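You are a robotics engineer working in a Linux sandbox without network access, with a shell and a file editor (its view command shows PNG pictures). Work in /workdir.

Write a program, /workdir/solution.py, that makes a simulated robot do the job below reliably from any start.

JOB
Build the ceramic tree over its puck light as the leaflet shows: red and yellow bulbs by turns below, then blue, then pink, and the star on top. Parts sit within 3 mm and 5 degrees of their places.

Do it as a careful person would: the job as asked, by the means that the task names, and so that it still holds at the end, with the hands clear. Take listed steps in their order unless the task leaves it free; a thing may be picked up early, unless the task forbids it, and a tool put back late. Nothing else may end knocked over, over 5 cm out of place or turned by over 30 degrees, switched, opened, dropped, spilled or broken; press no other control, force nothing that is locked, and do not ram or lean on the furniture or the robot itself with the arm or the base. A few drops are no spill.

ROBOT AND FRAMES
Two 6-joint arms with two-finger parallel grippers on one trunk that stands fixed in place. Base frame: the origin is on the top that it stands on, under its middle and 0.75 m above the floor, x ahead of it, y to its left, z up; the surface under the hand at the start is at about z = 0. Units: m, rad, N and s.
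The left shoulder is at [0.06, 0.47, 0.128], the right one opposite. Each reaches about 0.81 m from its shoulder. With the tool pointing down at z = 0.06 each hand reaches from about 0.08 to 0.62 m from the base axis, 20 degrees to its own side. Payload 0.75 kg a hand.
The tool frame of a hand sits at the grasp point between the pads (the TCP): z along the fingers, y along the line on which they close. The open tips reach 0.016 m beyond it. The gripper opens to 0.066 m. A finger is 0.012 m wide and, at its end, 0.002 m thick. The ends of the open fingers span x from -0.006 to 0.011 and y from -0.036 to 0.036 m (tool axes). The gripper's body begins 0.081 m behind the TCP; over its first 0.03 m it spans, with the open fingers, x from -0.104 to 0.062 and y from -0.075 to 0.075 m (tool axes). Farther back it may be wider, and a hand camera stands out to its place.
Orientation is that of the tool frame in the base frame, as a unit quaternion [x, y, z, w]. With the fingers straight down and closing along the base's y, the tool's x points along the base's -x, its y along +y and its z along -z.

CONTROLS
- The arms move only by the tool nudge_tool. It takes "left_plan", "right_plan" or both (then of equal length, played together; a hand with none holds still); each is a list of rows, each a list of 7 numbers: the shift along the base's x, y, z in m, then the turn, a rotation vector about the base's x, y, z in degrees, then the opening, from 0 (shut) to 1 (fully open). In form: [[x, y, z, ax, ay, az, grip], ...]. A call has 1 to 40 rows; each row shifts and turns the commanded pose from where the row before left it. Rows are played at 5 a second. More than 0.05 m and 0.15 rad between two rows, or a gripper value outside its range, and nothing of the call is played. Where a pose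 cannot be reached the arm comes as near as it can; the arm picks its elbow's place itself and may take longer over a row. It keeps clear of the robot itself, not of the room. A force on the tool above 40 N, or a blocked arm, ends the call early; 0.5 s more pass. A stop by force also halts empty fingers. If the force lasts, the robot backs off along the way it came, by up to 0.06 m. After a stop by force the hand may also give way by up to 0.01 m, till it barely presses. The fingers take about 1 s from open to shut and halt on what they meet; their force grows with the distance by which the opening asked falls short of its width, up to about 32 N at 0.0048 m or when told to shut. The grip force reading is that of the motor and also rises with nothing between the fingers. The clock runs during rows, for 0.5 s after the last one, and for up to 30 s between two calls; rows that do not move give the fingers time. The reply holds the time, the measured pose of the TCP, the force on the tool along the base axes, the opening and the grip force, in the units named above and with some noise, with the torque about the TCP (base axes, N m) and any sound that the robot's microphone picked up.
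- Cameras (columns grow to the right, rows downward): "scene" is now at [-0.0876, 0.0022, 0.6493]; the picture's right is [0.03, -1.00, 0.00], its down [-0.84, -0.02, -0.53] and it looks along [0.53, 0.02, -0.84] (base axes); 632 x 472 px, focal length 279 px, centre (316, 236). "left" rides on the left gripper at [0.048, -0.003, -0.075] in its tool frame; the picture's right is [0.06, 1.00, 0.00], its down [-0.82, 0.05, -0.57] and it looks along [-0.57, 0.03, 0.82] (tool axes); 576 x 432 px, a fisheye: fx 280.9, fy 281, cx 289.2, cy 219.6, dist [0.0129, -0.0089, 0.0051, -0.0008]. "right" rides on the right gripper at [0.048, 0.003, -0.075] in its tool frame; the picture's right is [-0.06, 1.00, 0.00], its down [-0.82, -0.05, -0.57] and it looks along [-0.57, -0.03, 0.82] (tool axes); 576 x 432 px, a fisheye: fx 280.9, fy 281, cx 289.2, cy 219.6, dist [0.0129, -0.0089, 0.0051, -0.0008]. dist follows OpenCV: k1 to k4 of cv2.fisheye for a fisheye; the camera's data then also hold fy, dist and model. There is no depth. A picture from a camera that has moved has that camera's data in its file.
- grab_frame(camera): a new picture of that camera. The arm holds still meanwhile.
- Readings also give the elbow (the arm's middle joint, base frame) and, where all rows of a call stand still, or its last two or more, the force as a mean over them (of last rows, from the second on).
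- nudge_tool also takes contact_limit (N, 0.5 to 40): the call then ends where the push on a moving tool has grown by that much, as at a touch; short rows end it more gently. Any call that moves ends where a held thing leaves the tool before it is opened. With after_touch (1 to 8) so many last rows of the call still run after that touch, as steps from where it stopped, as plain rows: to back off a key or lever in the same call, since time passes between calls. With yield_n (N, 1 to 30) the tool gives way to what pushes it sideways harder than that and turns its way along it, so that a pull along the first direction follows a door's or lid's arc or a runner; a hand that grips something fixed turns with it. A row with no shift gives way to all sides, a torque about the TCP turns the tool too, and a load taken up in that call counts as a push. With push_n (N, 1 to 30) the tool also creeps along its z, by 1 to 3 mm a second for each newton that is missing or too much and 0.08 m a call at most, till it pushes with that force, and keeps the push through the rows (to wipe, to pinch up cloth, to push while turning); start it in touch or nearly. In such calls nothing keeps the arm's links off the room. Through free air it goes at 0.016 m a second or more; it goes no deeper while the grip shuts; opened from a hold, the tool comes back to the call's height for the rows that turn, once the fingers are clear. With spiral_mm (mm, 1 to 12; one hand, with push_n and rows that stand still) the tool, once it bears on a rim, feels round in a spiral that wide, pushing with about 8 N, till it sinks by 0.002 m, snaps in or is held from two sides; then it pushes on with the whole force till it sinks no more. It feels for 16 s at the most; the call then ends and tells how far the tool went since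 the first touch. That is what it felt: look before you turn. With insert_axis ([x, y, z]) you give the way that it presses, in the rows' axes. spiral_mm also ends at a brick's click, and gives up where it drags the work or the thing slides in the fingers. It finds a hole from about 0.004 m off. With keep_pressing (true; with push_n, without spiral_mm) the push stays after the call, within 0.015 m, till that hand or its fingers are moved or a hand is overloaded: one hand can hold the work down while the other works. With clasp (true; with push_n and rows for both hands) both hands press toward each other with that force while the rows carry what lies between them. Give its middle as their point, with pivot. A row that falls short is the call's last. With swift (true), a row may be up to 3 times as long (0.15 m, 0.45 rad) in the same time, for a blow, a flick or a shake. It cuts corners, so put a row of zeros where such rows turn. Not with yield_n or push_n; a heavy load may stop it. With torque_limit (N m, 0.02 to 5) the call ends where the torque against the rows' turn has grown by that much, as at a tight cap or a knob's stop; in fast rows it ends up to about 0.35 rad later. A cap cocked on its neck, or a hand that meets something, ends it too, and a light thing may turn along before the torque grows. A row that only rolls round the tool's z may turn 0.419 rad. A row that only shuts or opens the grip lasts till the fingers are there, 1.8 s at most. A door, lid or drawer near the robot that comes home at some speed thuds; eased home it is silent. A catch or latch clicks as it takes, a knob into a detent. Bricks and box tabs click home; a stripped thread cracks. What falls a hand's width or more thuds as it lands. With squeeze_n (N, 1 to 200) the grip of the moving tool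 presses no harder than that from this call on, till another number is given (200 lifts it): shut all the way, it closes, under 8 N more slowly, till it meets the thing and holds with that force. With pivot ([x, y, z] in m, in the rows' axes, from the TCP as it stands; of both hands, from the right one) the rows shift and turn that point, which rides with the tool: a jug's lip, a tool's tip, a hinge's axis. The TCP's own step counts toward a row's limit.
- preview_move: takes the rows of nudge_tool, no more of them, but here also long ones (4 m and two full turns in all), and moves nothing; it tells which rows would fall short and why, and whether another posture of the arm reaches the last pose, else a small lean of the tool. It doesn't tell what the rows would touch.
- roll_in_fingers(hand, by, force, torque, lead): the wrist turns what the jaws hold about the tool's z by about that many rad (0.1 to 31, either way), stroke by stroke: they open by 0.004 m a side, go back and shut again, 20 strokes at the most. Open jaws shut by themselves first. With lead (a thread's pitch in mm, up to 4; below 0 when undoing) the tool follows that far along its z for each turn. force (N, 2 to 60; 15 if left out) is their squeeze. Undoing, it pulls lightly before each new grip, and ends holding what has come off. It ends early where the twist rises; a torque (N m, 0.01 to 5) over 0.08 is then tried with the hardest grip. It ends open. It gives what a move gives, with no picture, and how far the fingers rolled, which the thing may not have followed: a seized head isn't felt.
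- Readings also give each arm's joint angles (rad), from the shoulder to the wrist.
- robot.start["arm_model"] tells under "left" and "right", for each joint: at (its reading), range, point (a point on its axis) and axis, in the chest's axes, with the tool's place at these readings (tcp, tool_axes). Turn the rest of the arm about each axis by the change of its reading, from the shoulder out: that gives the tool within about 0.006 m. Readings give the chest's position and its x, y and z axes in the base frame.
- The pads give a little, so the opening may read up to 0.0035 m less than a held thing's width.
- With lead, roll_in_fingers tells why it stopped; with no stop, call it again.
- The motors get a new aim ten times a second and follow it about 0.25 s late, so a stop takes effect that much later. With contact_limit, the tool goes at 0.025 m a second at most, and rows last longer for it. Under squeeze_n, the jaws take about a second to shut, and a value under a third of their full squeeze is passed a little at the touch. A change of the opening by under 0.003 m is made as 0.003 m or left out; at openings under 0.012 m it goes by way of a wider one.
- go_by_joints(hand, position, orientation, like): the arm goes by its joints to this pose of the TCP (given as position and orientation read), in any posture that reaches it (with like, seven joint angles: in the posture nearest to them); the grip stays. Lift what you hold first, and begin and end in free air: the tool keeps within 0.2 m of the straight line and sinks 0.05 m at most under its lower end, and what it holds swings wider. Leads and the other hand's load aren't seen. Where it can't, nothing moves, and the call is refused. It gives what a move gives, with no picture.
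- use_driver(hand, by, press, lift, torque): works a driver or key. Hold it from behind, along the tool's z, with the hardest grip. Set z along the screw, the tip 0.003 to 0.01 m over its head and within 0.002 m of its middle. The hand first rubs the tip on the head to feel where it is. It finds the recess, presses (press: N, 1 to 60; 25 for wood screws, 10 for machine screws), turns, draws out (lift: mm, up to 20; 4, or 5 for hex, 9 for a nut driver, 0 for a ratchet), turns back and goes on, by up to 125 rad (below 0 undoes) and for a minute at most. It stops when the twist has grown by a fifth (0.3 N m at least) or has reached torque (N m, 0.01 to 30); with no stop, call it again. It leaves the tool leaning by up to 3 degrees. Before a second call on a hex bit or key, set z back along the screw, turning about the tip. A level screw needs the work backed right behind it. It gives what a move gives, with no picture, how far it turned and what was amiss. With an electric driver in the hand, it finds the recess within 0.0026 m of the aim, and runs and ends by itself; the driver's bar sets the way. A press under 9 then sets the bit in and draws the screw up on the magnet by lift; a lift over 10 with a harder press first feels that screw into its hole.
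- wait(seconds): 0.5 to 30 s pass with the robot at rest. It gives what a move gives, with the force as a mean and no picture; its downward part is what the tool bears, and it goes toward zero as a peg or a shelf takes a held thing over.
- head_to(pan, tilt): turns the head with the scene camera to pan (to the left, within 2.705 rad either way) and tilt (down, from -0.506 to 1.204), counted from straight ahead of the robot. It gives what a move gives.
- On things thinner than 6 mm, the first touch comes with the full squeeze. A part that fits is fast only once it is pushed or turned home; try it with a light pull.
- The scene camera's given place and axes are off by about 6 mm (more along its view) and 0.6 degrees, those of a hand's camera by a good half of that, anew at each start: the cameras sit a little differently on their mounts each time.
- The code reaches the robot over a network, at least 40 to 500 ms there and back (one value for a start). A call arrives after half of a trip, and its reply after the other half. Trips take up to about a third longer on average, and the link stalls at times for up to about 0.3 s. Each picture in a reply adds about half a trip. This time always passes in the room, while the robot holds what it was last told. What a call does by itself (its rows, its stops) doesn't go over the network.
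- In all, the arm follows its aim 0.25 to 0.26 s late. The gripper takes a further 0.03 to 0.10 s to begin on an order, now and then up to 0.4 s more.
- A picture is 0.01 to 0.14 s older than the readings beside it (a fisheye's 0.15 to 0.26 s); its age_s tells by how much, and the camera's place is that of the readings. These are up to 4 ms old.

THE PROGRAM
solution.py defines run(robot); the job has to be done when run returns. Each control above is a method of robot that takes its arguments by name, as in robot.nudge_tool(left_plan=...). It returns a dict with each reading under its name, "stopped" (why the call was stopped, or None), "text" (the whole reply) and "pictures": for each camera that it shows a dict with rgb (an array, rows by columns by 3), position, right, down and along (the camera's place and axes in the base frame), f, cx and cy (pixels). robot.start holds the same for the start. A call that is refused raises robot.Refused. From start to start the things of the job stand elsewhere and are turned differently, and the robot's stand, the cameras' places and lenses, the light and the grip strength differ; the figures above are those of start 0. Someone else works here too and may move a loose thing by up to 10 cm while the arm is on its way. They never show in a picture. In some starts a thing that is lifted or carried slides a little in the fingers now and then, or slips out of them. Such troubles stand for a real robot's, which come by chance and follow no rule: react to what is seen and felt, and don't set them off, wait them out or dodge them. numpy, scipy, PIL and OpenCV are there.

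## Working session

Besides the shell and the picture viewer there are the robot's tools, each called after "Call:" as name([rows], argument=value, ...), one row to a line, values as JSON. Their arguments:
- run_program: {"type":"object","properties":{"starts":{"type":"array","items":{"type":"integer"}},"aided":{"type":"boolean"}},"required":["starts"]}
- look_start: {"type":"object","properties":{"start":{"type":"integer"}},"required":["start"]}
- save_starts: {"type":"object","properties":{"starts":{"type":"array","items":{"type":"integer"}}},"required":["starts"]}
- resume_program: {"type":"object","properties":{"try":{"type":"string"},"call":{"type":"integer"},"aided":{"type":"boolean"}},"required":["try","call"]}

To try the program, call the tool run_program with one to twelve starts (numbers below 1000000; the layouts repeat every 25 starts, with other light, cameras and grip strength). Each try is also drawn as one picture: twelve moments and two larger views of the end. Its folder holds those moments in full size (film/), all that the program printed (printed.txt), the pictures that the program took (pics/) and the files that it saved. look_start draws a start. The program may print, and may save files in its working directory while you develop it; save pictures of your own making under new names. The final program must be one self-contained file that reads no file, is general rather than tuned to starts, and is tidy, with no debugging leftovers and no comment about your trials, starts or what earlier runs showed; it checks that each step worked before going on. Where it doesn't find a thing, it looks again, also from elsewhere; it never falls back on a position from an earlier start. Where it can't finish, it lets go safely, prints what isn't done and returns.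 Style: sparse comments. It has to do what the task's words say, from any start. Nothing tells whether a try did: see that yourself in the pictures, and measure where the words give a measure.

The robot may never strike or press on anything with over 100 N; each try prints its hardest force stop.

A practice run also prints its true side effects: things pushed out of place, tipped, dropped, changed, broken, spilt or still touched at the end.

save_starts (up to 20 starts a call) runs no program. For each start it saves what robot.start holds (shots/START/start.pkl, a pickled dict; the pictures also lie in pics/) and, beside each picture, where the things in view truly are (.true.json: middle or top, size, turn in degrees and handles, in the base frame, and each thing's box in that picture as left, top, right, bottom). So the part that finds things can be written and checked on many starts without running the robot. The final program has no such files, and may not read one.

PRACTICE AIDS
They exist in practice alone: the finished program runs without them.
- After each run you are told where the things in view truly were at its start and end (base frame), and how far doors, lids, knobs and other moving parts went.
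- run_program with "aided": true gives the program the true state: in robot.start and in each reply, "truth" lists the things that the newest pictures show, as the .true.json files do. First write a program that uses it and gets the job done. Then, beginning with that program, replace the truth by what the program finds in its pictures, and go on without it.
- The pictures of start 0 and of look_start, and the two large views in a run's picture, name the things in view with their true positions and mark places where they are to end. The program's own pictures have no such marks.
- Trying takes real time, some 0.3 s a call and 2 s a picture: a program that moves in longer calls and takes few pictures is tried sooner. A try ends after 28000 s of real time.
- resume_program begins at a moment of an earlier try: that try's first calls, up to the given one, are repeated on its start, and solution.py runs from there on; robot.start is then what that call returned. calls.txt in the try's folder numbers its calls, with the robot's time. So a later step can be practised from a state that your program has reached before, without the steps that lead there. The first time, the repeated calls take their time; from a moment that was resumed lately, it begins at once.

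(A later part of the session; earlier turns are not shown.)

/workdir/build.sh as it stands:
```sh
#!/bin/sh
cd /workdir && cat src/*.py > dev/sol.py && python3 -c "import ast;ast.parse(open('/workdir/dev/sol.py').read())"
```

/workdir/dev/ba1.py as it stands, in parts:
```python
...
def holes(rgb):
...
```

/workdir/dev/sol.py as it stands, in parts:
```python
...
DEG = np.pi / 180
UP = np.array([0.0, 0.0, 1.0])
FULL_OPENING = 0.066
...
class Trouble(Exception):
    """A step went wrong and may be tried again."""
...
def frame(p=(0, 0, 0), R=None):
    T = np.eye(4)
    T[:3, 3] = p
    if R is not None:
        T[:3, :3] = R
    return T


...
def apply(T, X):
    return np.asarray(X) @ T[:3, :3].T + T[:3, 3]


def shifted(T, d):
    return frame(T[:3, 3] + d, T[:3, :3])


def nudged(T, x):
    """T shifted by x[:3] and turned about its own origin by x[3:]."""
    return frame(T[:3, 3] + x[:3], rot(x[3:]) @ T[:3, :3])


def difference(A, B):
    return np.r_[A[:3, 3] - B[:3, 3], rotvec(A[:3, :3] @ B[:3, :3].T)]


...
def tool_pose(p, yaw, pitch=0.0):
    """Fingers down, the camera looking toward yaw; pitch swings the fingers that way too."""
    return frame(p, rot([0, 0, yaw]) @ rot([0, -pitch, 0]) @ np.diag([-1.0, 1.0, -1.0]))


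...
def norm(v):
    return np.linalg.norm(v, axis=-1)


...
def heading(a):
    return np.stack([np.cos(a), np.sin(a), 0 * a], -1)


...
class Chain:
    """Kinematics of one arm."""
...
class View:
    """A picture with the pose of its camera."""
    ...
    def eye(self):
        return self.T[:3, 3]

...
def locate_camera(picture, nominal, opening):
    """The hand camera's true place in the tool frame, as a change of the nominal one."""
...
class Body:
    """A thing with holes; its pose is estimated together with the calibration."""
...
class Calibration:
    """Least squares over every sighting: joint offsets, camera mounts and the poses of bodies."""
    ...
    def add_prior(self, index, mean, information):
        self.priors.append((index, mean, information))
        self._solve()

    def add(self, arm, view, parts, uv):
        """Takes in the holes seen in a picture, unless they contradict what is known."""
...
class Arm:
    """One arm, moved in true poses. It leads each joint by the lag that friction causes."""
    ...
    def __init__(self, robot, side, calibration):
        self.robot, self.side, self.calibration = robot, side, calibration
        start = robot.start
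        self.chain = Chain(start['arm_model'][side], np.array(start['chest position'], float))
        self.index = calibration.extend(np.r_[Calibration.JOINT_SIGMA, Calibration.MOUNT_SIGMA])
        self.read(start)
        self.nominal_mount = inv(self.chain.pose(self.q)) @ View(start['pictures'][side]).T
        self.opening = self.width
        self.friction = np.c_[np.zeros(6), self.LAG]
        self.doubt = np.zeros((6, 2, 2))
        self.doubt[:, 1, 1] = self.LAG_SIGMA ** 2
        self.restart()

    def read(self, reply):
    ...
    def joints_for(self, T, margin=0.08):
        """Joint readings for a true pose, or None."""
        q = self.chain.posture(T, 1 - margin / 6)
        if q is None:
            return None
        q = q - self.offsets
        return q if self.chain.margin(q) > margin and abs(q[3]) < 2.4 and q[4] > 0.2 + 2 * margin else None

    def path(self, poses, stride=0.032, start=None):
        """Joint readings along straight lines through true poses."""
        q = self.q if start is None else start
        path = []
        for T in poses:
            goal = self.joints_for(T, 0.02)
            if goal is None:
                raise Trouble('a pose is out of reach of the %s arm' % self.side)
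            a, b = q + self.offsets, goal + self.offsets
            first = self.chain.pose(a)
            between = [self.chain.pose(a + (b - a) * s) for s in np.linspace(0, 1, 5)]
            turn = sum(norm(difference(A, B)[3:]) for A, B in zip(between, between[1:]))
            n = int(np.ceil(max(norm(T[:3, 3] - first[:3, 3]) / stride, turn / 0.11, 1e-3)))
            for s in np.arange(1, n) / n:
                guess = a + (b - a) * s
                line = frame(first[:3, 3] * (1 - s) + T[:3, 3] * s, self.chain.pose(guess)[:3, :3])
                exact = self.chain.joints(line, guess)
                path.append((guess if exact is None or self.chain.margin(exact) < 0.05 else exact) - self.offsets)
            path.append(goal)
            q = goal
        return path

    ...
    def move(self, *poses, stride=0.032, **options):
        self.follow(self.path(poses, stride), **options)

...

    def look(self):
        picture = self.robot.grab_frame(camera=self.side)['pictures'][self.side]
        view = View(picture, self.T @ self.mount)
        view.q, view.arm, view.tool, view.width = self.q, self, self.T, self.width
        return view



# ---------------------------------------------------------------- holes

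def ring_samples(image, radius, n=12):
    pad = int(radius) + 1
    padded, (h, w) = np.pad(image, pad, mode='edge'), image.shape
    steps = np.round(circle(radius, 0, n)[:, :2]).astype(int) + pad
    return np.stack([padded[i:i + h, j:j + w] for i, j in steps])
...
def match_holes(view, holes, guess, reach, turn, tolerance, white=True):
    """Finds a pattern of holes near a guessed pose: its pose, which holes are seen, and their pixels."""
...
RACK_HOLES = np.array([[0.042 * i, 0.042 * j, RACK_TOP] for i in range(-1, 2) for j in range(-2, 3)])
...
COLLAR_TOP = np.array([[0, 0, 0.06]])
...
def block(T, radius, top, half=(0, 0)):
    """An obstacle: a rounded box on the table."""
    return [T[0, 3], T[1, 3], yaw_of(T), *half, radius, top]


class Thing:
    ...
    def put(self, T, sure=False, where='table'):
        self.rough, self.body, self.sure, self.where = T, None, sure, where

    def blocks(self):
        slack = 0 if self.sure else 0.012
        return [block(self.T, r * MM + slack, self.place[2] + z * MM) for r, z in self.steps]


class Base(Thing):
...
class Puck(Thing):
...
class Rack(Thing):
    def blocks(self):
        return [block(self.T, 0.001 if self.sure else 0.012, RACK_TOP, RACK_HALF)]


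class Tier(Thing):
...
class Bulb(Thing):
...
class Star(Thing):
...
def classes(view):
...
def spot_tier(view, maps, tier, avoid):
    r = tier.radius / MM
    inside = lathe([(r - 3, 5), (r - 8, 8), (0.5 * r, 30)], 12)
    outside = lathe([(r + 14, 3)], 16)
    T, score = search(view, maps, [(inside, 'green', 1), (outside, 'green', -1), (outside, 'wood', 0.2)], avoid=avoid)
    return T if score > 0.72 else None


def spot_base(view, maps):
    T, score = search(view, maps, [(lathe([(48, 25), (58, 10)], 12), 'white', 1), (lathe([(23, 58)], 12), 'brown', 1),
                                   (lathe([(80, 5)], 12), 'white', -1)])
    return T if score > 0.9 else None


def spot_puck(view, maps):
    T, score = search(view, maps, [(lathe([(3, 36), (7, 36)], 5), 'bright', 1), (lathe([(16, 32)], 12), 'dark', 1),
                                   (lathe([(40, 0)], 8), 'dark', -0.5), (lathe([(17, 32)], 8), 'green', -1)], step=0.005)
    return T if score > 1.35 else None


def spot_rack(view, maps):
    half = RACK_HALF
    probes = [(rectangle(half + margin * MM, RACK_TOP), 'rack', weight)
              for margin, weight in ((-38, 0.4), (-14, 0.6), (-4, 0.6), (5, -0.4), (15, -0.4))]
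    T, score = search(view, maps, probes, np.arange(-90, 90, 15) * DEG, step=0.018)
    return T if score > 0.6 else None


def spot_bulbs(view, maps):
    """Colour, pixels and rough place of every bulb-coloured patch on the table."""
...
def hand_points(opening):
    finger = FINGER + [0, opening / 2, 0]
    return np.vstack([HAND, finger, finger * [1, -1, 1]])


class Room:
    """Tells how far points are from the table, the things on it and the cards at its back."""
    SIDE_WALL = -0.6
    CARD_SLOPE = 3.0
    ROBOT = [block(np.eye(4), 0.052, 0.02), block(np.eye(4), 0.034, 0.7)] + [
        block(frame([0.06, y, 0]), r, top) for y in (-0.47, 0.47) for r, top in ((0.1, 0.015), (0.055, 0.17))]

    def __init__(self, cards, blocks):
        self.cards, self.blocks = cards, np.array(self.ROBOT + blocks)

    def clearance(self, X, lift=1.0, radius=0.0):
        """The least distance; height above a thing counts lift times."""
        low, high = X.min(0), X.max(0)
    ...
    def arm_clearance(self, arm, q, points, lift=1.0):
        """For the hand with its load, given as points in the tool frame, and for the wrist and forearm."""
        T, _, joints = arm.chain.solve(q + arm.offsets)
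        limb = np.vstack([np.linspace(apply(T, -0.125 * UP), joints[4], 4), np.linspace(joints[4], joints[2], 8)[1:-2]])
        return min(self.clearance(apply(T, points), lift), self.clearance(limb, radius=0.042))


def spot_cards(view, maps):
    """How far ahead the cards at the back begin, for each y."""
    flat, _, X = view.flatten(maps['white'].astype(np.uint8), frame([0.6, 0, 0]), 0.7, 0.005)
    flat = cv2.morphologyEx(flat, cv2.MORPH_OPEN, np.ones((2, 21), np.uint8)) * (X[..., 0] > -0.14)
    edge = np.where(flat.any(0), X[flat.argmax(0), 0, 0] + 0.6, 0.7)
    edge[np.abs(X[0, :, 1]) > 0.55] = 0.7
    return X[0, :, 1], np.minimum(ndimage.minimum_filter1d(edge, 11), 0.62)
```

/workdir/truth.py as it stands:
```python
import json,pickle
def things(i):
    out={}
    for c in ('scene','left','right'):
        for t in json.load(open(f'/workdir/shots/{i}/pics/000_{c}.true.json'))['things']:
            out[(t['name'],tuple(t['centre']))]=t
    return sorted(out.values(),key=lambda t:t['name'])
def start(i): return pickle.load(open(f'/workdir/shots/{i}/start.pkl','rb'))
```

View /workdir/v/a.png

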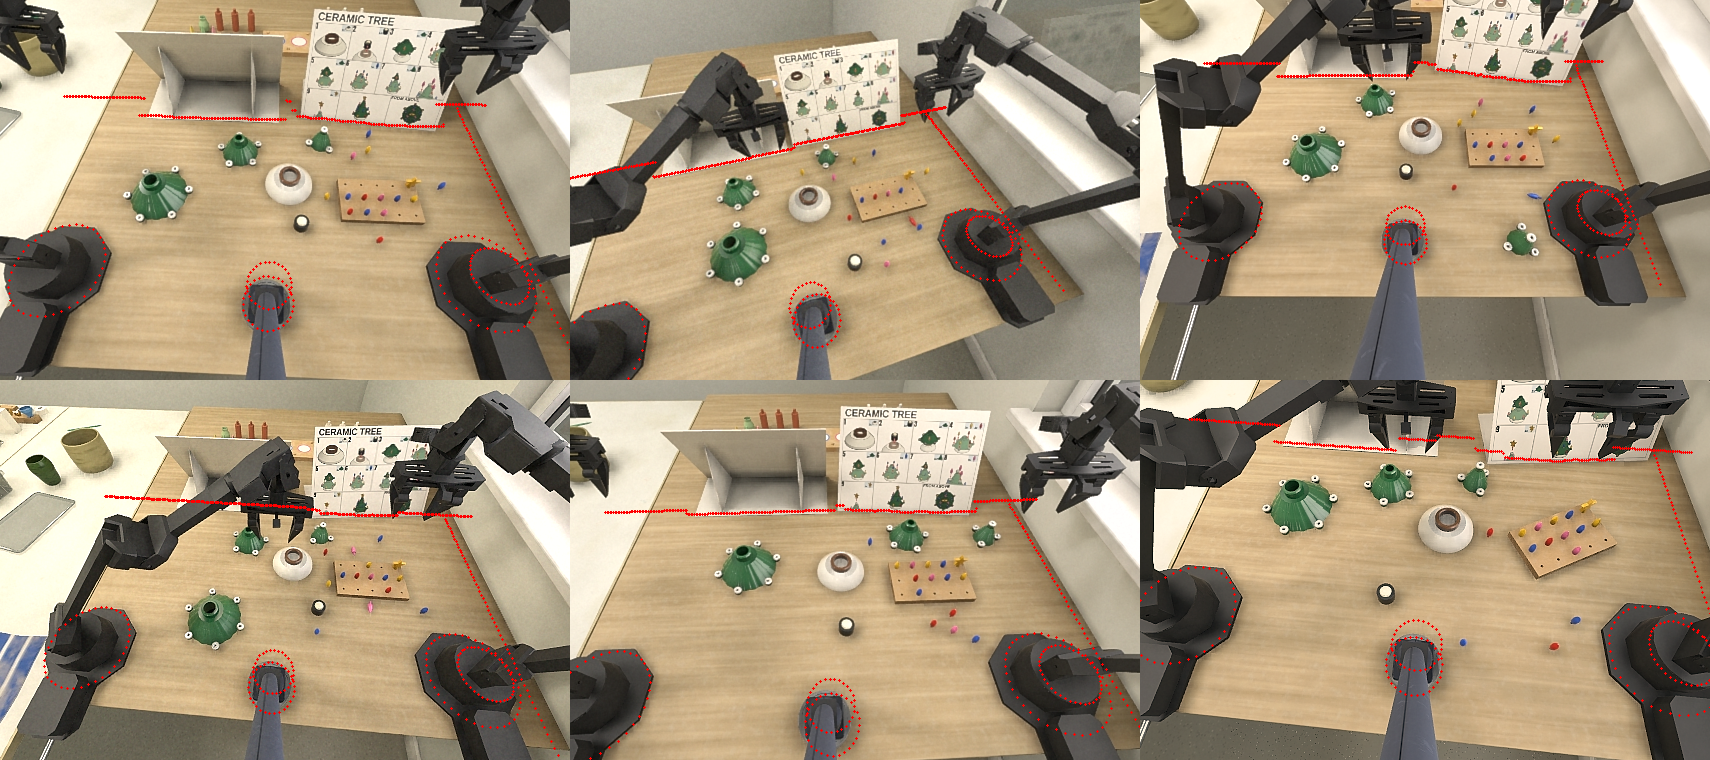

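```bash
cd /workdir && python3 - <<'E'
p='/workdir/src/f_room.py'
s=open(p).read()
a=s.index("    ROBOT = ["); b=s.index("    def __init__(self, cards")
s=s[:a]+'''    ROBOT = [block(np.eye(4), 0.052, 0.02), block(np.eye(4), 0.034, 0.06), block(frame([-0.015, 0, 0]), 0.032, 0.7)] + [
        block(frame([x, y, 0]), r, top) for y in (-0.47, 0.47)
        for x, r, top in ((0.06, 0.1, 0.015), (0.06, 0.07, 0.06), (0.06, 0.055, 0.17), (-0.07, 0.07, 0.07))]

'''+s[b:]
open(p,'w').write(s)
E
cat > src/g_bench.py <<'E'


# ---------------------------------------------------------------- looking and moving

FREE = [0.05, 0.05, 0.05, 0.1, 0.1, 0.3]
STANDING = [0.05, 0.05, 0.0003, 0.002, 0.002, 0.3]


class Bench:
    """What is known of the things on the table, and safe motion among them."""

    def __init__(self, robot):
        self.robot, self.calibration = robot, Calibration()
        self.left, self.right = (Arm(robot, side, self.calibration) for side in ('left', 'right'))
        self.base, self.puck, self.star = Base('base', COLLAR_TOP), Puck('puck light'), Star('star')
        self.rack = Rack('rack', RACK_HOLES)
        self.tiers = [Tier('large tier', 70, 79.6, 6, 13.2, 60, 21, 75), Tier('medium tier', 47, 56.7, 5, 13.3, 52, 15, 67),
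                      Tier('small tier', 28, 36.8, 3, 11.7, 52, 9, 68)]
        self.tiers[2].holes = np.vstack([self.tiers[2].holes, 0.065 * UP])
        self.bulbs, self.landmarks = [], []
        self.cards = np.array([0.0]), np.array([0.62])

    def room(self, without=()):
        things = [self.base, self.puck, self.star, self.rack] + self.tiers + self.bulbs
        return Room(self.cards, [b for thing in things if thing.T is not None and thing.where != 'hand' and thing not in without
                                 for b in thing.blocks()])

    # ---- motion

    def lifted(self, arm, T, z):
        """T raised to a height, and drawn toward the shoulder as far as reach requires."""
        for back in np.arange(0, 0.21, 0.03):
            pose = shifted(T, max(z - T[2, 3], 0) * UP - back * heading(arm.azimuth(T[:3, 3])))
            if arm.joints_for(pose) is not None:
                return pose
        return T

    def routes(self, arm, goal):
        start = arm.T
        yield [goal]
        top = max(start[2, 3], goal[2, 3])
        azimuth = (arm.azimuth(start[:3, 3]) + arm.azimuth(goal[:3, 3])) / 2
        for z in top + np.array([0, 0.03, 0.06, 0.1, 0.15, 0.2, 0.26]):
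            up, over = self.lifted(arm, start, z), self.lifted(arm, goal, z)
            yield [up, over, goal]
            home = tool_pose((arm.chain.shoulder + 0.3 * heading(azimuth)) * [1, 1, 0] + z * UP, azimuth, 15 * DEG)
            yield [up, home, over, goal]

    def travel(self, arm, goal, opening=None):
        """Goes to a pose by the first route that keeps clear of everything."""
        room, best = self.room(), (-np.inf, None, None)
        points = np.vstack([hand_points(max(arm.opening, opening or 0)), arm.load])
        for route in self.routes(arm, goal):
            route = [T for T, after in zip(route, route[1:]) if min(norm(difference(T, U)) for U in (after, arm.T)) > 0.005] + [goal]
            try:
                path = [arm.q] + arm.path(route, 0.015)
            except Trouble:
                continue
            gaps = np.array([room.arm_clearance(arm, q, points) for q in path])
            gone = np.r_[0, np.cumsum(norm(np.diff([arm.chain.pose(q)[:3, 3] for q in path], axis=0)))]
            need = np.minimum(0.025, np.minimum(gaps[0] - 0.003 + 0.25 * gone, gaps[-1] - 0.003 + 0.25 * (gone[-1] - gone)))
            if (gaps - need).min() > best[0]:
                best = (gaps - need).min(), route, gaps.min()
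            if best[0] >= 0:
                break
        if best[0] < -0.012:
            raise Trouble('the %s arm has no clear way' % arm.side)
        arm.move(*best[1], opening=opening)

    def choose(self, arm, pose_at, options, points, room, rises=(0.0,), wanted=0.012, least=0.003, lift=3.0):
        """The cheapest of the options (cost, yaw, pitch) that is in reach and clear: its cost and pose, or None."""
        ranked = []
        for cost, yaw, pitch in options:
            T = pose_at(yaw, pitch)
            gap = room.clearance(apply(T, points), lift)
            if gap > least:
                ranked.append((cost + 3 * max(1 - gap / wanted, 0) ** 2 * 2, yaw, pitch))
        for cost, yaw, pitch in sorted(ranked):
            T = pose_at(yaw, pitch)
            joints = [arm.joints_for(shifted(T, rise * UP)) for rise in rises]
            if all(q is not None for q in joints) and room.arm_clearance(arm, joints[0], points, lift) > least:
                if np.ptp(joints, axis=0).max() < 0.9 and not any(norm(difference(T, bad)) < 0.1 for bad in arm.refused):
                    return cost, T
        return None

    def view_pose(self, arm, point, distance, turn=0.0, pitch=0.0, clear=0.04):
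        """A pose from which the hand's camera sees a point well, about so turned from the arm's own direction."""
        def pose_at(yaw, pitch):
            T = tool_pose(point, yaw, pitch)
            return shifted(T, -T[:3, :3] @ [0.025, 0, distance])

        azimuth = arm.azimuth(point)
        options = [(abs(a - turn) + 2 * abs(b - pitch), azimuth + a, b)
                   for a in turn + np.arange(-6, 7) * 20 * DEG for b in np.arange(-20, 41, 10) * DEG]
        found = self.choose(arm, pose_at, options, hand_points(FULL_OPENING), self.room(), wanted=clear, least=clear, lift=1)
        return found and found[1]

    def park(self, arm):
        self.travel(arm, tool_pose(arm.chain.shoulder * [1, 0.96, 0] + [0.28, 0, 0.3], 0.0))

    # ---- looking

    def scene(self):
        """A picture from the head, its place corrected by the things that the hands have measured."""
        view = View(self.robot.grab_frame(camera='scene')['pictures']['scene'])
        errors = [thing.place - spotted for thing, spotted in self.landmarks if thing.sure]
        if errors:
            view.T = shifted(view.T, np.mean(errors, 0) * [1, 1, 0])
        return view

    def note_holes(self, view, thing, reach=0.012, least=2):
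        """Refines the calibration and the pose of a thing by its holes. Tells how many were seen."""
        tier = thing is not self.rack
        turn = 15 * DEG if thing.sure or not tier else np.pi / thing.count
        tolerance = 0.004 if thing.sure else 0.006
        T, which, uv = match_holes(view, thing.holes, thing.T, reach, turn, tolerance, tier)
        if len(which) < least:
            return 0
        if thing.body is None:
            thing.body = Body(self.calibration, T, STANDING if thing.where == 'table' else FREE)
        trials = [np.arange(len(which))] + [np.delete(np.arange(len(which)), k) for k in range(len(which)) if len(which) > 3]
        for keep in trials:
            if self.calibration.add(view.arm, view, [(thing.body, thing.holes[which[keep]])], uv[keep]):
                thing.sure = True
                view.refresh()
                return len(keep)
        return 0
E
python3 - <<'E'
p='/workdir/src/c_arm.py'
s=open(p).read()
s=s[:s.index("    def look(self):")]+'''    def look(self):
        return HandView(self.robot.grab_frame(camera=self.side)['pictures'][self.side], self)


class HandView(View):
    def __init__(self, picture, arm):
        super().__init__(picture)
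        self.arm, self.q, self.width = arm, arm.q, arm.width
        self.refresh()

    def refresh(self):
        self.tool = self.arm.chain.pose(self.q + self.arm.offsets)
        self.T = self.tool @ self.arm.mount
'''
s=s.replace("        self.opening = self.width\n","        self.opening = self.width\n        self.load, self.refused = np.zeros((0, 3)), []\n")
s=s.replace("turn / 0.11,","turn / 0.125,")
s=s.replace("            path.append(goal)\n            q = goal\n        return path","            path += [goal, goal]\n            q = goal\n        return path[:-1]")
open(p,'w').write(s)
E
cat > dev/hooks.py <<'E'


# ---- development hooks
import pickle, time, traceback
np.set_printoptions(precision=2, suppress=True, linewidth=170)
VIEWS = []
_look = Arm.look
def _logged(self, tag=''):
    v = _look(self); v.tag = tag; VIEWS.append(v); return v
Arm.look = _logged
def dump(extra=None):
    out = []
    for v in VIEWS:
        v.refresh()
        out.append(dict(tag=v.tag, rgb=v.rgb, focal=v.focal, centre=v.centre, dist=v.dist, T=v.T, tool=v.tool, width=v.width, side=v.arm.side, info=getattr(v, 'info', None)))
    pickle.dump((out, extra), open('views.pkl', 'wb'))
E
cat > dev/exp1.py <<'E'

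def run(robot):
    B = Bench(robot); L, R = B.left, B.right; moves = []
    _follow = Arm.follow
    def follow(self, path, *a, **k):
        q0 = self.q.copy(); _follow(self, path, *a, **k)
        if path: moves.append((self.side, q0, path[-1], self.aim.copy(), self.q.copy(), self.friction.copy(), difference(self.chain.pose(self.q), self.chain.pose(path[-1])), self.reply['time']))
    Arm.follow = follow
    try:
        for arm in (L, R):
            B.calibration.add_prior(arm.index[6:], *locate_camera(robot.start['pictures'][arm.side], arm.nominal_mount, arm.width))
            B.park(arm)
        v = B.scene(); m = classes(v); avoid = []
        B.cards = spot_cards(v, m)
        for t in B.tiers:
            t.put(spot_tier(v, m, t, avoid)); avoid.append((t.place, t.radius + 0.03))
        B.base.put(spot_base(v, m)); B.puck.put(spot_puck(v, m)); B.rack.put(spot_rack(v, m))
        for c, p, a in spot_bulbs(v, m):
            b = Bulb(c); b.put(frame(p * [1, 1, 0])); B.bulbs.append(b)
        B.star.put(frame(apply(B.rack.T, RACK_HOLES[10]) * [1, 1, 0]))
        def see(arm, p, d, turn, pitch, things, tag, clear=0.04):
            T = B.view_pose(arm, p, d, turn * DEG, pitch * DEG, clear)
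            if T is None: print('no view', tag, d, turn, pitch); return
            B.travel(arm, T); v = arm.look(tag)
            print(tag, [(t.name[0], B.note_holes(v, t, 0.06 if t is not B.rack else 0.02, 3), round(getattr(B.calibration, 'misfit', 0))) for t in things], np.degrees(arm.offsets), moves[-1][6][:3] * 1000, arm.reply['time'])
        for d, turn, pitch in ((0.17, 0, 0), (0.14, 70, 10), (0.14, -70, 10), (0.12, 0, 30)):
            see(L, B.tiers[0].place, d, turn, pitch, B.tiers[:1], 'large')
        for d, turn, pitch in ((0.13, 0, 10), (0.13, 40, 30)):
            see(L, B.tiers[1].place, d, turn, pitch, B.tiers[1:2], 'medium')
        for d, turn, pitch in ((0.09, 0, 20), (0.07, 40, 40)):
            see(L, B.base.place + 0.06 * UP, d, turn, pitch, B.tiers[1:2], 'base')
        B.park(L)
        for d, turn, pitch in ((0.17, 0, 0), (0.13, 60, 20), (0.13, -60, 20)):
            see(R, B.tiers[2].place, d, turn, pitch, B.tiers[2:], 'small')
        B.rack.body = Body(B.calibration, B.rack.T, [0.05, 0.05, 0.004, 0.002, 0.002, 0.3])
        for d, turn, pitch in ((0.15, 0, 0), (0.12, 80, 10), (0.12, -80, 10), (0.1, 0, 30)):
            see(R, B.rack.place, d, turn, pitch, [B.rack], 'rack')
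        for d, turn, pitch in ((0.05, 0, 40), (0.05, 70, 30), (0.05, -90, 0)):
            see(R, B.star.place + 0.04 * UP, d, turn, pitch, [B.rack], 'star', 0.015)
        for d, turn, pitch in ((0.06, 0, 0), (0.06, 60, 40), (0.06, -50, 30)):
            see(R, B.base.place + 0.06 * UP, d, turn, pitch, B.tiers[1:], 'base', 0.02)
        for d, turn, pitch in ((0.06, 0, 0), (0.06, 30, 40), (0.06, -70, 20)):
            see(R, B.puck.place + 0.03 * UP, d, turn, pitch, [B.rack], 'puck', 0.02)
        rng = np.random.default_rng(0)
        for k in range(6):
            p = np.array([0.3, -0.05, 0.16]) + rng.uniform(-0.05, 0.05, 3); T = tool_pose(p, R.azimuth(p) + rng.uniform(-1.2, 1.2), rng.choice([0, 0.2]))
            if R.joints_for(shifted(T, 0.04 * UP)) is None: continue
            B.travel(R, shifted(T, 0.04 * UP)); out = []
            for dz in (0.012, 0.012, 0.012, 0.012, 0, -0.01):
                R.move(shifted(T, dz * UP), stride=0.01); out.append(np.round(moves[-1][6][:3] * 1000, 1))
            print('settle', *out)
    except Exception:
        traceback.print_exc()
    print(R.friction.T * 1000)
    dump(dict(things={t.name: t.T for t in [B.base, B.puck, B.rack, B.star] + B.tiers}, moves=moves, bulbs=[(b.colour, b.T) for b in B.bulbs]))
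E
cat > mk.sh <<'E'
#!/bin/sh
# mk.sh file... : solution.py = sources + dev hooks + the given files
cd /workdir && ./build.sh && cat dev/sol.py dev/hooks.py "$@" > solution.py && python3 -c "import ast;ast.parse(open('/workdir/solution.py').read())"
E
chmod +x mk.sh; ./mk.sh dev/exp1.py
cat > dev/dry.py <<'E'
"""kinematic stand-in for the robot: catches plain bugs before a real try"""
import sys; sys.path[:0]=['/workdir','/workdir/dev']
import importlib,numpy as np,os
from truth import *
os.chdir('/tmp'); S=importlib.import_module('solution')
class Dry:
    class Refused(Exception): pass
    def __init__(s,i):
        s.start=start(i); s.r=dict(s.start); s.t=0
        s.c={k:S.Chain(s.start['arm_model'][k],np.array(s.start['chest position'],float)) for k in('left','right')}
        s.q={k:np.array(s.start[k+'_joint angles'])[S.Chain.JOINTS] for k in s.c}
    def nudge_tool(s,left_plan=None,right_plan=None,**kw):
        for k,rows in(('left',left_plan),('right',right_plan)):
            for r in rows or []:
                assert np.linalg.norm(r[:3])<=0.05 and np.linalg.norm(np.radians(r[3:6]))<=0.15
                q=s.c[k].joints(S.nudged(s.c[k].pose(s.q[k]),np.r_[r[:3],np.radians(r[3:6])]),s.q[k]); assert q is not None; s.q[k]=q; s.t+=0.2
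                s.r[k+'_gripper_width']=r[6]*0.066
            s.r[k+'_joint angles']=np.insert(s.q[k],2,0); s.r[k+'_position']=s.c[k].pose(s.q[k])[:3,3]
        s.t+=0.7; s.r['time']=round(s.t,1); s.r['stopped']=None; return dict(s.r)
    def grab_frame(s,camera):
        p=dict(s.start['pictures'][camera])
        if camera!='scene': p['rgb']=p['rgb']*0+128
        return {'pictures':{camera:p}}
    def preview_move(s,**k): return {'text':'every row is in reach'}
S.run(Dry(int(sys.argv[1])))
E
time python3 dev/dry.py 0 2>&1 | tail -50 | cut -c1-150
```

```text
large [('l', 0, 0)] [0. 0. 0. 0. 0. 0.] [ 1.55 -0.2  -9.61] 5.3
large [('l', 0, 0)] [0. 0. 0. 0. 0. 0.] [-0.23  0.55  8.54] 8.2
large [('l', 0, 0)] [0. 0. 0. 0. 0. 0.] [ 0.62 -0.01 -8.13] 13.1
no view large 0.12 0 30
medium [('m', 0, 0)] [0. 0. 0. 0. 0. 0.] [-0.48 -1.37  2.52] 16.0
medium [('m', 0, 0)] [0. 0. 0. 0. 0. 0.] [-0.95  0.77 11.71] 18.3
base [('m', 0, 0)] [0. 0. 0. 0. 0. 0.] [ -0.38  -1.34 -13.35] 21.0
base [('m', 0, 0)] [0. 0. 0. 0. 0. 0.] [-0.12  0.81 11.98] 23.3
small [('s', 0, 0)] [0. 0. 0. 0. 0. 0.] [ -0.8    2.2  -14.76] 30.9
small [('s', 0, 0)] [0. 0. 0. 0. 0. 0.] [ 0.32 -1.44 13.79] 33.6
small [('s', 0, 0)] [0. 0. 0. 0. 0. 0.] [-0.8   1.15  0.42] 38.1
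rack [('r', 0, 0)] [0. 0. 0. 0. 0. 0.] [-0.54 -1.19  0.2 ] 41.0
rack [('r', 0, 0)] [0. 0. 0. 0. 0. 0.] [0.98 0.67 0.05] 44.3
rack [('r', 0, 0)] [0. 0. 0. 0. 0. 0.] [-0.06  0.46  0.21] 49.8
rack [('r', 0, 0)] [0. 0. 0. 0. 0. 0.] [ 0.4  -0.25  0.11] 53.7
no view star 0.05 0 40
no view star 0.05 70 30
no view star 0.05 -90 0
base [('m', 0, 0), ('s', 0, 0)] [0. 0. 0. 0. 0. 0.] [ -1.48   0.87 -13.74] 56.2
base [('m', 0, 0), ('s', 0, 0)] [0. 0. 0. 0. 0. 0.] [ 1.08 -1.2  11.15] 59.3
base [('m', 0, 0), ('s', 0, 0)] [0. 0. 0. 0. 0. 0.] [-1.19  0.99  0.6 ] 63.8
puck [('r', 0, 0)] [0. 0. 0. 0. 0. 0.] [  0.2   -2.28 -10.82] 66.7
puck [('r', 0, 0)] [0. 0. 0. 0. 0. 0.] [0.05 1.51 8.42] 69.8
puck [('r', 0, 0)] [0. 0. 0. 0. 0. 0.] [ 0.41 -1.23 -6.66] 74.1
settle [-0.5  0.3 -1.1] [0.2 0.  3.7] [-0.2  0.1 -0.3] [ 0.1 -0.   3.6] [-0.  -0.  -0.2] [-0.  -0.  -0.1]
settle [-0.6 -0.8  7.2] [-0.   0.1 -0.2] [-0.2  0.1  0.1] [ 0.  0. -0.] [-0.1  0.1  0.1] [-0.1  0.1 -0.2]
settle [-0.2  0.1 -0.2] [ 0.1 -0.   0.2] [-0.2  0.  -0. ] [ 0.1 -0.   0.1] [-0.2  0.1 -0.1] [-0.   0.  -0.1]
settle [ 0.2 -0.1 -0.1] [-0.   0.1 -0.1] [ 0.1  0.  -0.1] [ 0.1  0.  -0.1] [ 0.  0. -0.] [ 0.  0. -0.]
settle [ 0.2 -0.1 -0. ] [ 0.2 -0.1  0.1] [ 0.1 -0.   0.1] [ 0.2 -0.1  0.1] [ 0.2 -0.1 -0. ] [ 0.2 -0.1 -0. ]
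settle [-0.2  0.1 -0.2] [ 0.1 -0.   0.1] [0.  0.  0.1] [0.  0.  0.1] [-0.   0.  -0.1] [-0.   0.  -0.1]
[[ 1.2   2.38 -3.88 -0.97  1.7   0.85]
 [ 0.18  0.13  0.21  0.24  0.16  0.4 ]]
real	0m4.198s
user	0m3.838s
sys	0m0.293s
```

```bash
cd /workdir && sed -i 's/(0.12, 0, 30)):\n            see(L/X/; s/(0.14, -70, 10), (0.12, 0, 30))/(0.14, -70, 10), (0.15, 0, 30))/; s/((0.05, 0, 40), (0.05, 70, 30), (0.05, -90, 0))/((0.075, 0, 40), (0.075, 70, 30), (0.075, -90, 0))/' dev/exp1.py && ./mk.sh dev/exp1.py && python3 dev/dry.py 3 2>&1 | grep -c "no view"
```

```text
0
```

Call:
run_program(starts=[0,3,13])

```text
start 0: the program ran to its end; ended at 187 s after 94 calls; force stops 0; side effects: none; picture: runs/009_start0/film.png
truly, at the start (base frame, m): puck light middle [0.191, -0.08, 0.018], turned 66.0 degrees; large tree tier middle [0.265, 0.294, 0.038], turned -111.0 degrees; red peg bulb middle [0.155, -0.265, 0.019], turned -27.0 degrees; yellow peg bulb middle [0.265, -0.369, 0.026], turned -90.0 degrees; red peg bulb middle [0.223, -0.201, 0.026], turned -90.0 degrees; yellow peg bulb middle [0.425, -0.279, 0.019], turned 86.0 degrees; red peg bulb middle [0.265, -0.243, 0.026], turned -90.0 degrees; yellow peg bulb middle [0.267, -0.148, 0.019], turned 176.0 degrees; medium tree tier middle [0.42, 0.092, 0.034], turned -82.0 degrees; blue peg bulb middle [0.223, -0.243, 0.026], turned -90.0 degrees; blue peg bulb middle [0.265, -0.327, 0.026], turned -90.0 degrees; blue peg bulb middle [0.487, -0.291, 0.019], turned -43.0 degrees; blue peg bulb middle [0.265, -0.201, 0.026], turned -90.0 degrees; blue peg bulb middle [0.313, -0.458, 0.019], turned 1.0 degrees; small tree tier middle [0.457, -0.14, 0.034], turned 8.0 degrees; pink peg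 bulb middle [0.402, -0.234, 0.019], turned 164.0 degrees
truly, at the end (base frame, m): puck light middle [0.191, -0.08, 0.018], turned 66.0 degrees; large tree tier middle [0.265, 0.294, 0.038], turned -111.0 degrees; red peg bulb middle [0.155, -0.265, 0.019], turned -27.0 degrees; yellow peg bulb middle [0.265, -0.369, 0.026], turned -90.0 degrees; red peg bulb middle [0.223, -0.201, 0.026], turned -90.0 degrees; yellow peg bulb middle [0.425, -0.279, 0.019], turned 86.0 degrees; red peg bulb middle [0.265, -0.243, 0.026], turned -90.0 degrees; yellow peg bulb middle [0.267, -0.148, 0.019], turned 176.0 degrees; medium tree tier middle [0.42, 0.092, 0.034], turned -82.0 degrees; blue peg bulb middle [0.223, -0.243, 0.026], turned -90.0 degrees; blue peg bulb middle [0.265, -0.327, 0.026], turned -90.0 degrees; blue peg bulb middle [0.265, -0.201, 0.026], turned -90.0 degrees; blue peg bulb middle [0.313, -0.458, 0.019], turned 1.0 degrees; small tree tier middle [0.457, -0.14, 0.034], turned 8.0 degrees; pink peg bulb middle [0.402, -0.234, 0.019], turned 164.0 degrees; pink peg bulb middle [0.223, -0.285, 0.026], turned -90.0 degrees
4 1.28 1.17] 17.1
large [('l', 4, 2)] [ 0.04  0.06  0.02 -3.18  0.46 -1.75] [-0.6  -0.17  3.03] 21.0
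medium [('m', 5, 1)] [ 0.04  0.03  0.04 -3.19  0.46 -1.75] [ -0.44   1.61 -24.56] 24.9
medium [('m', 4, 1)] [ 0.04  0.04  0.03 -3.15  0.47 -1.69] [ 1.86 -1.54  4.37] 28.2
base [('m', 0, 1)] [ 0.04  0.04  0.03 -3.15  0.47 -1.69] [ 0.42 -0.57 -2.77] 31.7
base [('m', 3, 6)] [ 0.04  0.04  0.05 -3.09  0.43 -1.38] [1.43 0.22 1.41] 35.0
small [('s', 4, 1)] [ 0.06 -0.05  0.02 -1.94  1.74  0.  ] [-4.04 -1.51 -8.23] 43.9
small [('s', 3, 5)] [ 0.06  0.01  0.13 -2.05  1.29 -0.61] [2.56 2.86 0.88] 47.5
small [('s', 3, 2)] [ 0.05 -0.05  0.29 -1.94  1.29 -1.08] [-0.39  1.72  1.54] 52.9
rack [('r', 0, 2)] [ 0.05 -0.05  0.29 -1.94  1.29 -1.08] [1.63 0.58 8.46] 56.7
rack [('r', 4, 1)] [ 0.11 -0.06  0.32 -1.95  1.32 -1.04] [-2.24  0.61  2.11] 61.0
rack [('r', 6, 1)] [ 0.11 -0.05  0.29 -1.97  1.36 -1.18] [0.28 1.24 1.24] 67.6
rack [('r', 4, 1)] [ 0.11 -0.08  0.35 -1.97  1.35 -1.14] [ 1.76 -0.59  2.07] 72.8
star [('r', 4, 1)] [ 0.11 -0.12  0.4  -1.99  1.34 -1.24] [-0.83 -0.13  3.74] 76.8
star [('r', 5, 2)] [ 0.11 -0.05  0.3  -1.91  1.44 -1.28] [ -3.08  -2.3  -10.96] 81.2
star [('r', 0, 2)] [ 0.11 -0.05  0.3  -1.91  1.44 -1.28] [0.99 3.88 5.07] 87.6
base [('m', 3, 7), ('s', 0, 7)] [ 0.71 -0.01  0.24 -1.91  1.47 -1.16] [  1.2   -2.58 -13.76] 93.1
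base [('m', 0, 7), ('s', 0, 7)] [ 0.71 -0.01  0.24 -1.91  1.47 -1.16] [ 2.88  2.84 -0.21] 97.1
base [('m', 0, 7), ('s', 0, 7)] [ 0.71 -0.01  0.24 -1.91  1.47 -1.16] [-2.81  2.51  3.97] 102.8
puck [('r', 0, 7)] [ 0.71 -0.01  0.24 -1.91  1.47 -1.16] [-1.74 -1.43 -0.82] 106.6
puck [('r', 0, 7)] [ 0.71 -0.01  0.24 -1.91  1.47 -1.16] [1.32 1.87 6.29] 110.2
puck [('r', 0, 7)] [ 0.71 -0.01  0.24 -1.91  1.47 -1.16] [-3.34 -0.71 -3.4 ] 115.4
settle [2.4 1.2 1.8] [0.5 0.3 0.3] [0.1 0.  0.1] [ 0.   0.1 -0. ] [-0.8 -0.6  1.4] [0.6 0.5 1.9]
settle [ 0.4  0.6 -0.8] [-0.5 -0.1  0.3] [-0.4  0.1  0.1] [-0.3  0.  -0. ] [ 0.1  0.3 -2.3] [ 0.2 -0.2 -0.9]
settle [0.5 0.6 2. ] [0.8 0.5 1. ] [-0.1  0.1 -0.5] [-0.3  0.2 -0.2] [-0.2 -0.1 -0.9] [-0.2 -0.1 -0.7]
settle [-1.2  0.8 -0.4] [-1.6  0.  -2.4] [-0.3 -0.  -0.6] [ 0.5  0.8 -2.1] [1.4 1.1 0. ] [ 0.6 -0.2  1.9]
settle [ 0.3  0.4 -0.9] [ 0.5 -1.  -0.6] [ 0.  -0.7 -0.6] [ 0.1 -0.6 -0.6] [-0.3 -0.6  1.1] [0.1 0.1 0.1]
settle [0.1 0.7 1.9] [-0.1  0.6  0. ] [-0.6 -0.6 -0.9] [-0.1 -0.7 -0.9] [-0.  -0.5 -0.5] [-0.5 -0.7 -0.1]
[[  7.43 -20.16   5.9  -14.01 -20.79   6.59]
 [  2.95  22.15   7.46   2.6    2.72   3.01]]

start 3: the program ran to its end; ended at 164 s after 94 calls; force stops 0; side effects: none; picture: runs/009_start3/film.png
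truly, at the start (base frame, m): puck light middle [0.099, -0.125, 0.018], turned -13.0 degrees; large tree tier middle [0.211, 0.165, 0.038], turned -90.0 degrees; red peg bulb middle [0.17, -0.324, 0.006], turned -82.0 degrees; yellow peg bulb middle [0.316, -0.443, 0.019], turned 88.0 degrees; red peg bulb middle [0.223, -0.149, 0.019], turned -161.0 degrees; yellow peg bulb middle [0.423, -0.229, 0.019], turned -26.0 degrees; red peg bulb middle [0.265, -0.243, 0.026], turned -90.0 degrees; yellow peg bulb middle [0.421, -0.05, 0.019], turned 180.0 degrees; medium tree tier middle [0.41, 0.152, 0.034], turned -130.0 degrees; blue peg bulb middle [0.129, -0.216, 0.019], turned 13.0 degrees; blue peg bulb middle [0.265, -0.327, 0.026], turned -90.0 degrees; blue peg bulb middle [0.439, -0.306, 0.019], turned 161.0 degrees; blue peg bulb middle [0.265, -0.201, 0.026], turned -90.0 degrees; blue peg bulb middle [0.142, -0.329, 0.019], turned 52.0 degrees; small tree tier middle [0.463, -0.141, 0.034], turned 72.0 degrees; pink peg bulb middle [0.374, -0.143, 0.019], turned 164.0 degrees
truly, at the end (base frame, m): puck light middle [0.099, -0.125, 0.018], turned -13.0 degrees; large tree tier middle [0.211, 0.165, 0.038], turned -90.0 degrees; red peg bulb middle [0.17, -0.324, 0.006], turned -82.0 degrees; yellow peg bulb middle [0.316, -0.443, 0.019], turned 88.0 degrees; red peg bulb middle [0.223, -0.149, 0.019], turned -161.0 degrees; yellow peg bulb middle [0.423, -0.229, 0.019], turned -26.0 degrees; red peg bulb middle [0.265, -0.243, 0.026], turned -90.0 degrees; yellow peg bulb middle [0.421, -0.05, 0.019], turned 180.0 degrees; medium tree tier middle [0.41, 0.152, 0.034], turned -130.0 degrees; blue peg bulb middle [0.129, -0.216, 0.019], turned 13.0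 degrees; blue peg bulb middle [0.265, -0.327, 0.026], turned -90.0 degrees; blue peg bulb middle [0.265, -0.201, 0.026], turned -90.0 degrees; small tree tier middle [0.463, -0.141, 0.034], turned 72.0 degrees; pink peg bulb middle [0.374, -0.143, 0.019], turned 164.0 degrees; pink peg bulb middle [0.072, -0.201, 0.019], turned -54.0 degrees; pink peg bulb middle [0.265, -0.285, 0.026], turned -90.0 degrees
] 18.2
large [('l', 4, 4)] [-0.06 -0.38  0.02  2.96 -1.18  0.96] [-1.23 -0.51 10.15] 21.6
medium [('m', 5, 9)] [-0.05 -0.24 -0.11  2.9  -1.1   0.94] [ -0.06   0.08 -14.74] 24.5
medium [('m', 0, 9)] [-0.05 -0.24 -0.11  2.9  -1.1   0.94] [-1.18 -3.47  2.39] 27.1
base [('m', 0, 9)] [-0.05 -0.24 -0.11  2.9  -1.1   0.94] [-1.82  0.43 -5.87] 30.2
base [('m', 0, 9)] [-0.05 -0.24 -0.11  2.9  -1.1   0.94] [-2.29 -3.57 -2.64] 32.8
small [('s', 4, 2)] [ 0.04  0.03  0.05 -1.16  0.49 -0.03] [-2.36  1.17 -4.56] 40.8
small [('s', 4, 8)] [ 0.02  0.17 -0.1  -0.71  0.25 -2.37] [ 2.32  1.06 -0.95] 43.8
small [('s', 4, 6)] [ 0.02  0.11  0.08 -0.7   0.25 -2.99] [0.45 1.71 0.45] 48.6
rack [('r', 7, 2)] [ 0.    0.1   0.11 -0.73  0.25 -2.92] [-0.32  0.36  7.11] 51.8
rack [('r', 7, 2)] [ 0.01  0.04  0.22 -0.72  0.23 -2.94] [-1.1   0.03  0.74] 55.5
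rack [('r', 8, 3)] [-0.   -0.08  0.41 -0.69  0.18 -3.05] [-0.12  1.45  1.79] 61.4
rack [('r', 10, 94)] [-0.01 -0.13  0.52 -0.63  0.2  -3.45] [-1.2  -1.23  0.43] 64.0
star [('r', 4, 1)] [-0.01 -0.14  0.53 -0.63  0.2  -3.43] [ 0.41 -0.91  1.9 ] 68.5
star [('r', 9, 3)] [-0.01 -0.12  0.5  -0.62  0.24 -3.48] [-0.96 -2.21 -6.7 ] 71.9
star [('r', 3, 1)] [-0.01 -0.12  0.49 -0.62  0.24 -3.46] [2.5  0.83 2.36] 78.5
base [('m', 3, 3), ('s', 0, 3)] [-0.32 -0.08  0.47 -0.62  0.25 -3.45] [ 0.97 -0.89 -6.24] 83.3
base [('m', 0, 3), ('s', 0, 3)] [-0.32 -0.08  0.47 -0.62  0.25 -3.45] [ 3.26  1.26 -0.04] 86.8
base [('m', 3, 2), ('s', 0, 2)] [-0.33 -0.06  0.46 -0.62  0.26 -3.47] [-3.67  1.26  1.66] 91.9
puck [('r', 0, 2)] [-0.33 -0.06  0.46 -0.62  0.26 -3.47] [-0.33  1.28  4.56] 95.6
puck [('r', 0, 2)] [-0.33 -0.06  0.46 -0.62  0.26 -3.47] [-0.07  0.1   3.25] 98.6
puck [('r', 4, 1)] [-0.34 -0.05  0.46 -0.62  0.26 -3.48] [-2.2   0.15 -4.89] 103.2
settle [1.2 1.5 0.7] [ 0.3 -0.5 -0. ] [-0.6 -0.3 -0.8] [ 0.5 -0.4  0.2] [-0.  -0.6 -0.9] [-0.3  0.5 -0.7]
settle [0.  0.  0.8] [-0.7  0.4  0.4] [0.2 0.1 0.3] [0.4 0.  0.3] [-0.4 -0.8 -1.6] [-0.1 -1.1 -2.4]
settle [-0.7 -0.2  1. ] [ 0.3 -1.2 -2.8] [-0.7 -0.6 -2.5] [ 0.3 -0.1  0.8] [ 0.3 -0.4  1.8] [ 0.4 -0.4 -0. ]
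settle [ 0.8  0.7 -0.2] [ 0.  -0.9 -0.2] [-0.4 -0.1  0.2] [-0.2 -0.1  0. ] [-0.4  0.7  0.7] [-0.2  0.2 -0.5]
settle [ 1.1 -1.1  1.5] [ 0.   0.1 -0.3] [ 0.3 -0.3 -0.3] [ 0.2 -0.  -0.2] [0.3 0.1 0.8] [-0.1 -0.1  0.9]
settle [-0.2 -0.4 -1.5] [ 0.1 -0.2 -0.1] [0.3 0.2 0.5] [0.5 0.3 0.7] [ 0.4 -0.2 -0.7] [ 0.5 -0.   1.3]
[[  3.24 -27.97  12.55 -11.59 -16.51  -2.73]
 [  2.45  19.21   8.58   2.43   3.55   2.86]]

start 13: the program ran to its end; ended at 156 s after 94 calls; force stops 0; side effects: none; picture: runs/009_start13/film.png
truly, at the start (base frame, m): puck light middle [0.208, -0.124, 0.018], turned 139.0 degrees; large tree tier middle [0.16, 0.166, 0.038], turned 165.0 degrees; red peg bulb middle [0.273, -0.327, 0.026], turned -90.0 degrees; yellow peg bulb middle [0.315, -0.369, 0.026], turned -90.0 degrees; red peg bulb middle [0.403, -0.156, 0.019], turned -93.0 degrees; yellow peg bulb middle [0.357, -0.285, 0.026], turned -90.0 degrees; red peg bulb middle [0.315, -0.243, 0.026], turned -90.0 degrees; yellow peg bulb middle [0.285, -0.157, 0.019], turned 118.0 degrees; medium tree tier middle [0.445, 0.098, 0.034], turned -99.0 degrees; blue peg bulb middle [0.138, -0.117, 0.019], turned -43.0 degrees; blue peg bulb middle [0.315, -0.327, 0.026], turned -90.0 degrees; blue peg bulb middle [0.475, -0.344, 0.019], turned -12.0 degrees; blue peg bulb middle [0.315, -0.201, 0.026], turned -90.0 degrees; blue peg bulb middle [0.22, -0.417, 0.019], turned 121.0 degrees; small tree tier middle [0.488, -0.143, 0.034], turned -75.0 degrees; pink peg bulb middle [0.426, -0.253, 0.006], turned 92.0 degrees
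truly, at the end (base frame, m): puck light middle [0.208, -0.124, 0.018], turned 139.0 degrees; large tree tier middle [0.16, 0.166, 0.038], turned 165.0 degrees; red peg bulb middle [0.273, -0.327, 0.026], turned -90.0 degrees; yellow peg bulb middle [0.315, -0.369, 0.026], turned -90.0 degrees; red peg bulb middle [0.403, -0.156, 0.019], turned -93.0 degrees; yellow peg bulb middle [0.357, -0.285, 0.026], turned -90.0 degrees; red peg bulb middle [0.315, -0.243, 0.026], turned -90.0 degrees; yellow peg bulb middle [0.285, -0.157, 0.019], turned 118.0 degrees; medium tree tier middle [0.445, 0.098, 0.034], turned -99.0 degrees; blue peg bulb middle [0.138, -0.117, 0.019], turned -43.0 degrees; blue peg bulb middle [0.315, -0.327, 0.026], turned -90.0 degrees; blue peg bulb middle [0.475, -0.344, 0.019], turned -12.0 degrees; blue peg bulb middle [0.315, -0.201, 0.026], turned -90.0 degrees; blue peg bulb middle [0.22, -0.417, 0.019], turned 121.0 degrees; small tree tier middle [0.488, -0.143, 0.034], turned -75.0 degrees; pink peg bulb middle [0.426, -0.253, 0.006], turned 92.0 degrees
 18.3
large [('l', 3, 8)] [-0.06 -0.01 -0.47  3.35  2.58  0.06] [-0.9  -2.25 12.29] 21.7
medium [('m', 4, 0)] [-0.06 -0.12 -0.37  3.35  2.53  0.06] [ -1.34   2.61 -22.5 ] 25.0
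medium [('m', 4, 4)] [-0.07 -0.1  -0.38  3.41  2.56 -0.01] [-1.59 -7.02  1.67] 27.2
base [('m', 0, 4)] [-0.07 -0.1  -0.38  3.41  2.56 -0.01] [ 0.76  2.68 -1.26] 29.9
base [('m', 0, 4)] [-0.07 -0.1  -0.38  3.41  2.56 -0.01] [-4.71 -6.37 -2.77] 32.4
small [('s', 4, 2)] [-0.07 -0.05 -0.11  2.21 -1.54  0.05] [-6.27 -0.84 -5.78] 40.1
small [('s', 4, 3)] [-0.08  0.02 -0.11  2.36 -1.78 -0.88] [ 3.14  0.94 -0.41] 43.1
small [('s', 4, 4)] [-0.08  0.16 -0.33  2.27 -1.48 -1.5 ] [0.54 1.53 0.07] 47.8
rack [('r', 6, 1)] [-0.06  0.14 -0.31  2.28 -1.5  -1.52] [ 0.63 -0.35  9.27] 50.7
rack [('r', 4, 1)] [-0.06  0.15 -0.31  2.3  -1.5  -1.52] [-1.57  1.99  0.47] 54.0
rack [('r', 5, 6)] [-0.06 -0.02 -0.02  2.34 -1.57 -1.58] [ 1.09 -0.81  1.7 ] 59.7
rack [('r', 5, 1)] [-0.07 -0.04  0.02  2.34 -1.54 -1.64] [-2.1  -0.21 -1.45] 61.3
star [('r', 3, 1)] [-0.06 -0.18  0.24  2.3  -1.6  -1.88] [ 2.09 -0.7   5.64] 65.4
star [('r', 5, 3)] [-0.06 -0.08  0.08  2.28 -1.55 -2.02] [ -4.65  -4.24 -10.48] 68.7
star [('r', 0, 3)] [-0.06 -0.08  0.08  2.28 -1.55 -2.02] [-0.2   2.03  0.5 ] 74.4
base [('m', 4, 21), ('s', 3, 2)] [-0.34 -0.11  0.1   2.3  -1.58 -2.3 ] [ 2.29 -1.95 -5.17] 79.1
base [('m', 3, 3), ('s', 0, 3)] [-0.36 -0.14  0.14  2.31 -1.6  -2.33] [-0.77  2.26 -4.31] 82.5
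base [('m', 3, 1), ('s', 0, 1)] [-0.36 -0.14  0.14  2.31 -1.6  -2.33] [-1.21  1.84  2.45] 87.5
puck [('r', 0, 1)] [-0.36 -0.14  0.14  2.31 -1.6  -2.33] [-0.64  0.28  3.67] 90.6
puck [('r', 0, 1)] [-0.36 -0.14  0.14  2.31 -1.6  -2.33] [-2.13 -0.07  3.88] 93.6
puck [('r', 0, 1)] [-0.36 -0.14  0.14  2.31 -1.6  -2.33] [-3.71  3.8  -2.63] 98.1
settle [1.1 0.  1.9] [ 0.7 -0.6  0.1] [ 0.1 -0.7 -1.1] [ 0.1 -0.6 -1.1] [-0.3  0.1  0.1] [-0.1 -0.   0.5]
settle [ 1.9  1.2 -1.9] [ 0.1 -0.4 -2.1] [-0.4 -0.  -1.6] [-0.1  0.2  0.8] [0.2 0.2 1.3] [ 1.  -0.6  1.4]
settle [0.4 2.  2.7] [0.7 1.6 2.4] [0.2 0.9 1.2] [ 0.1 -0.8 -1.4] [-1.2 -2.  -1. ] [-1.2 -2.1 -0.6]
settle [ 0.1 -1.4  1.8] [-0.5 -1.1 -0.9] [-0.3 -1.  -0.8] [-0.3 -0.3 -1.5] [-0.2  0.2  1.4] [-0.2 -0.  -0.2]
settle [ 1.5 -1.   0.2] [ 0.1 -0.9 -1. ] [-0.3 -0.5 -0. ] [0.6 0.9 0.7] [-0.1 -0.9 -0.2] [-0.8 -1.3  0. ]
settle [0.1 0.  1.1] [ 0.3 -0.1  0.6] [0.2 0.2 1. ] [-0.  -1.3 -0.8] [-0.2 -0.8 -2.4] [-0.1 -1.  -0. ]
[[  7.43 -23.48   2.05 -12.19 -16.45   5.75]
 [  3.61  19.58   5.02   2.82   2.81   3.4 ]]
```

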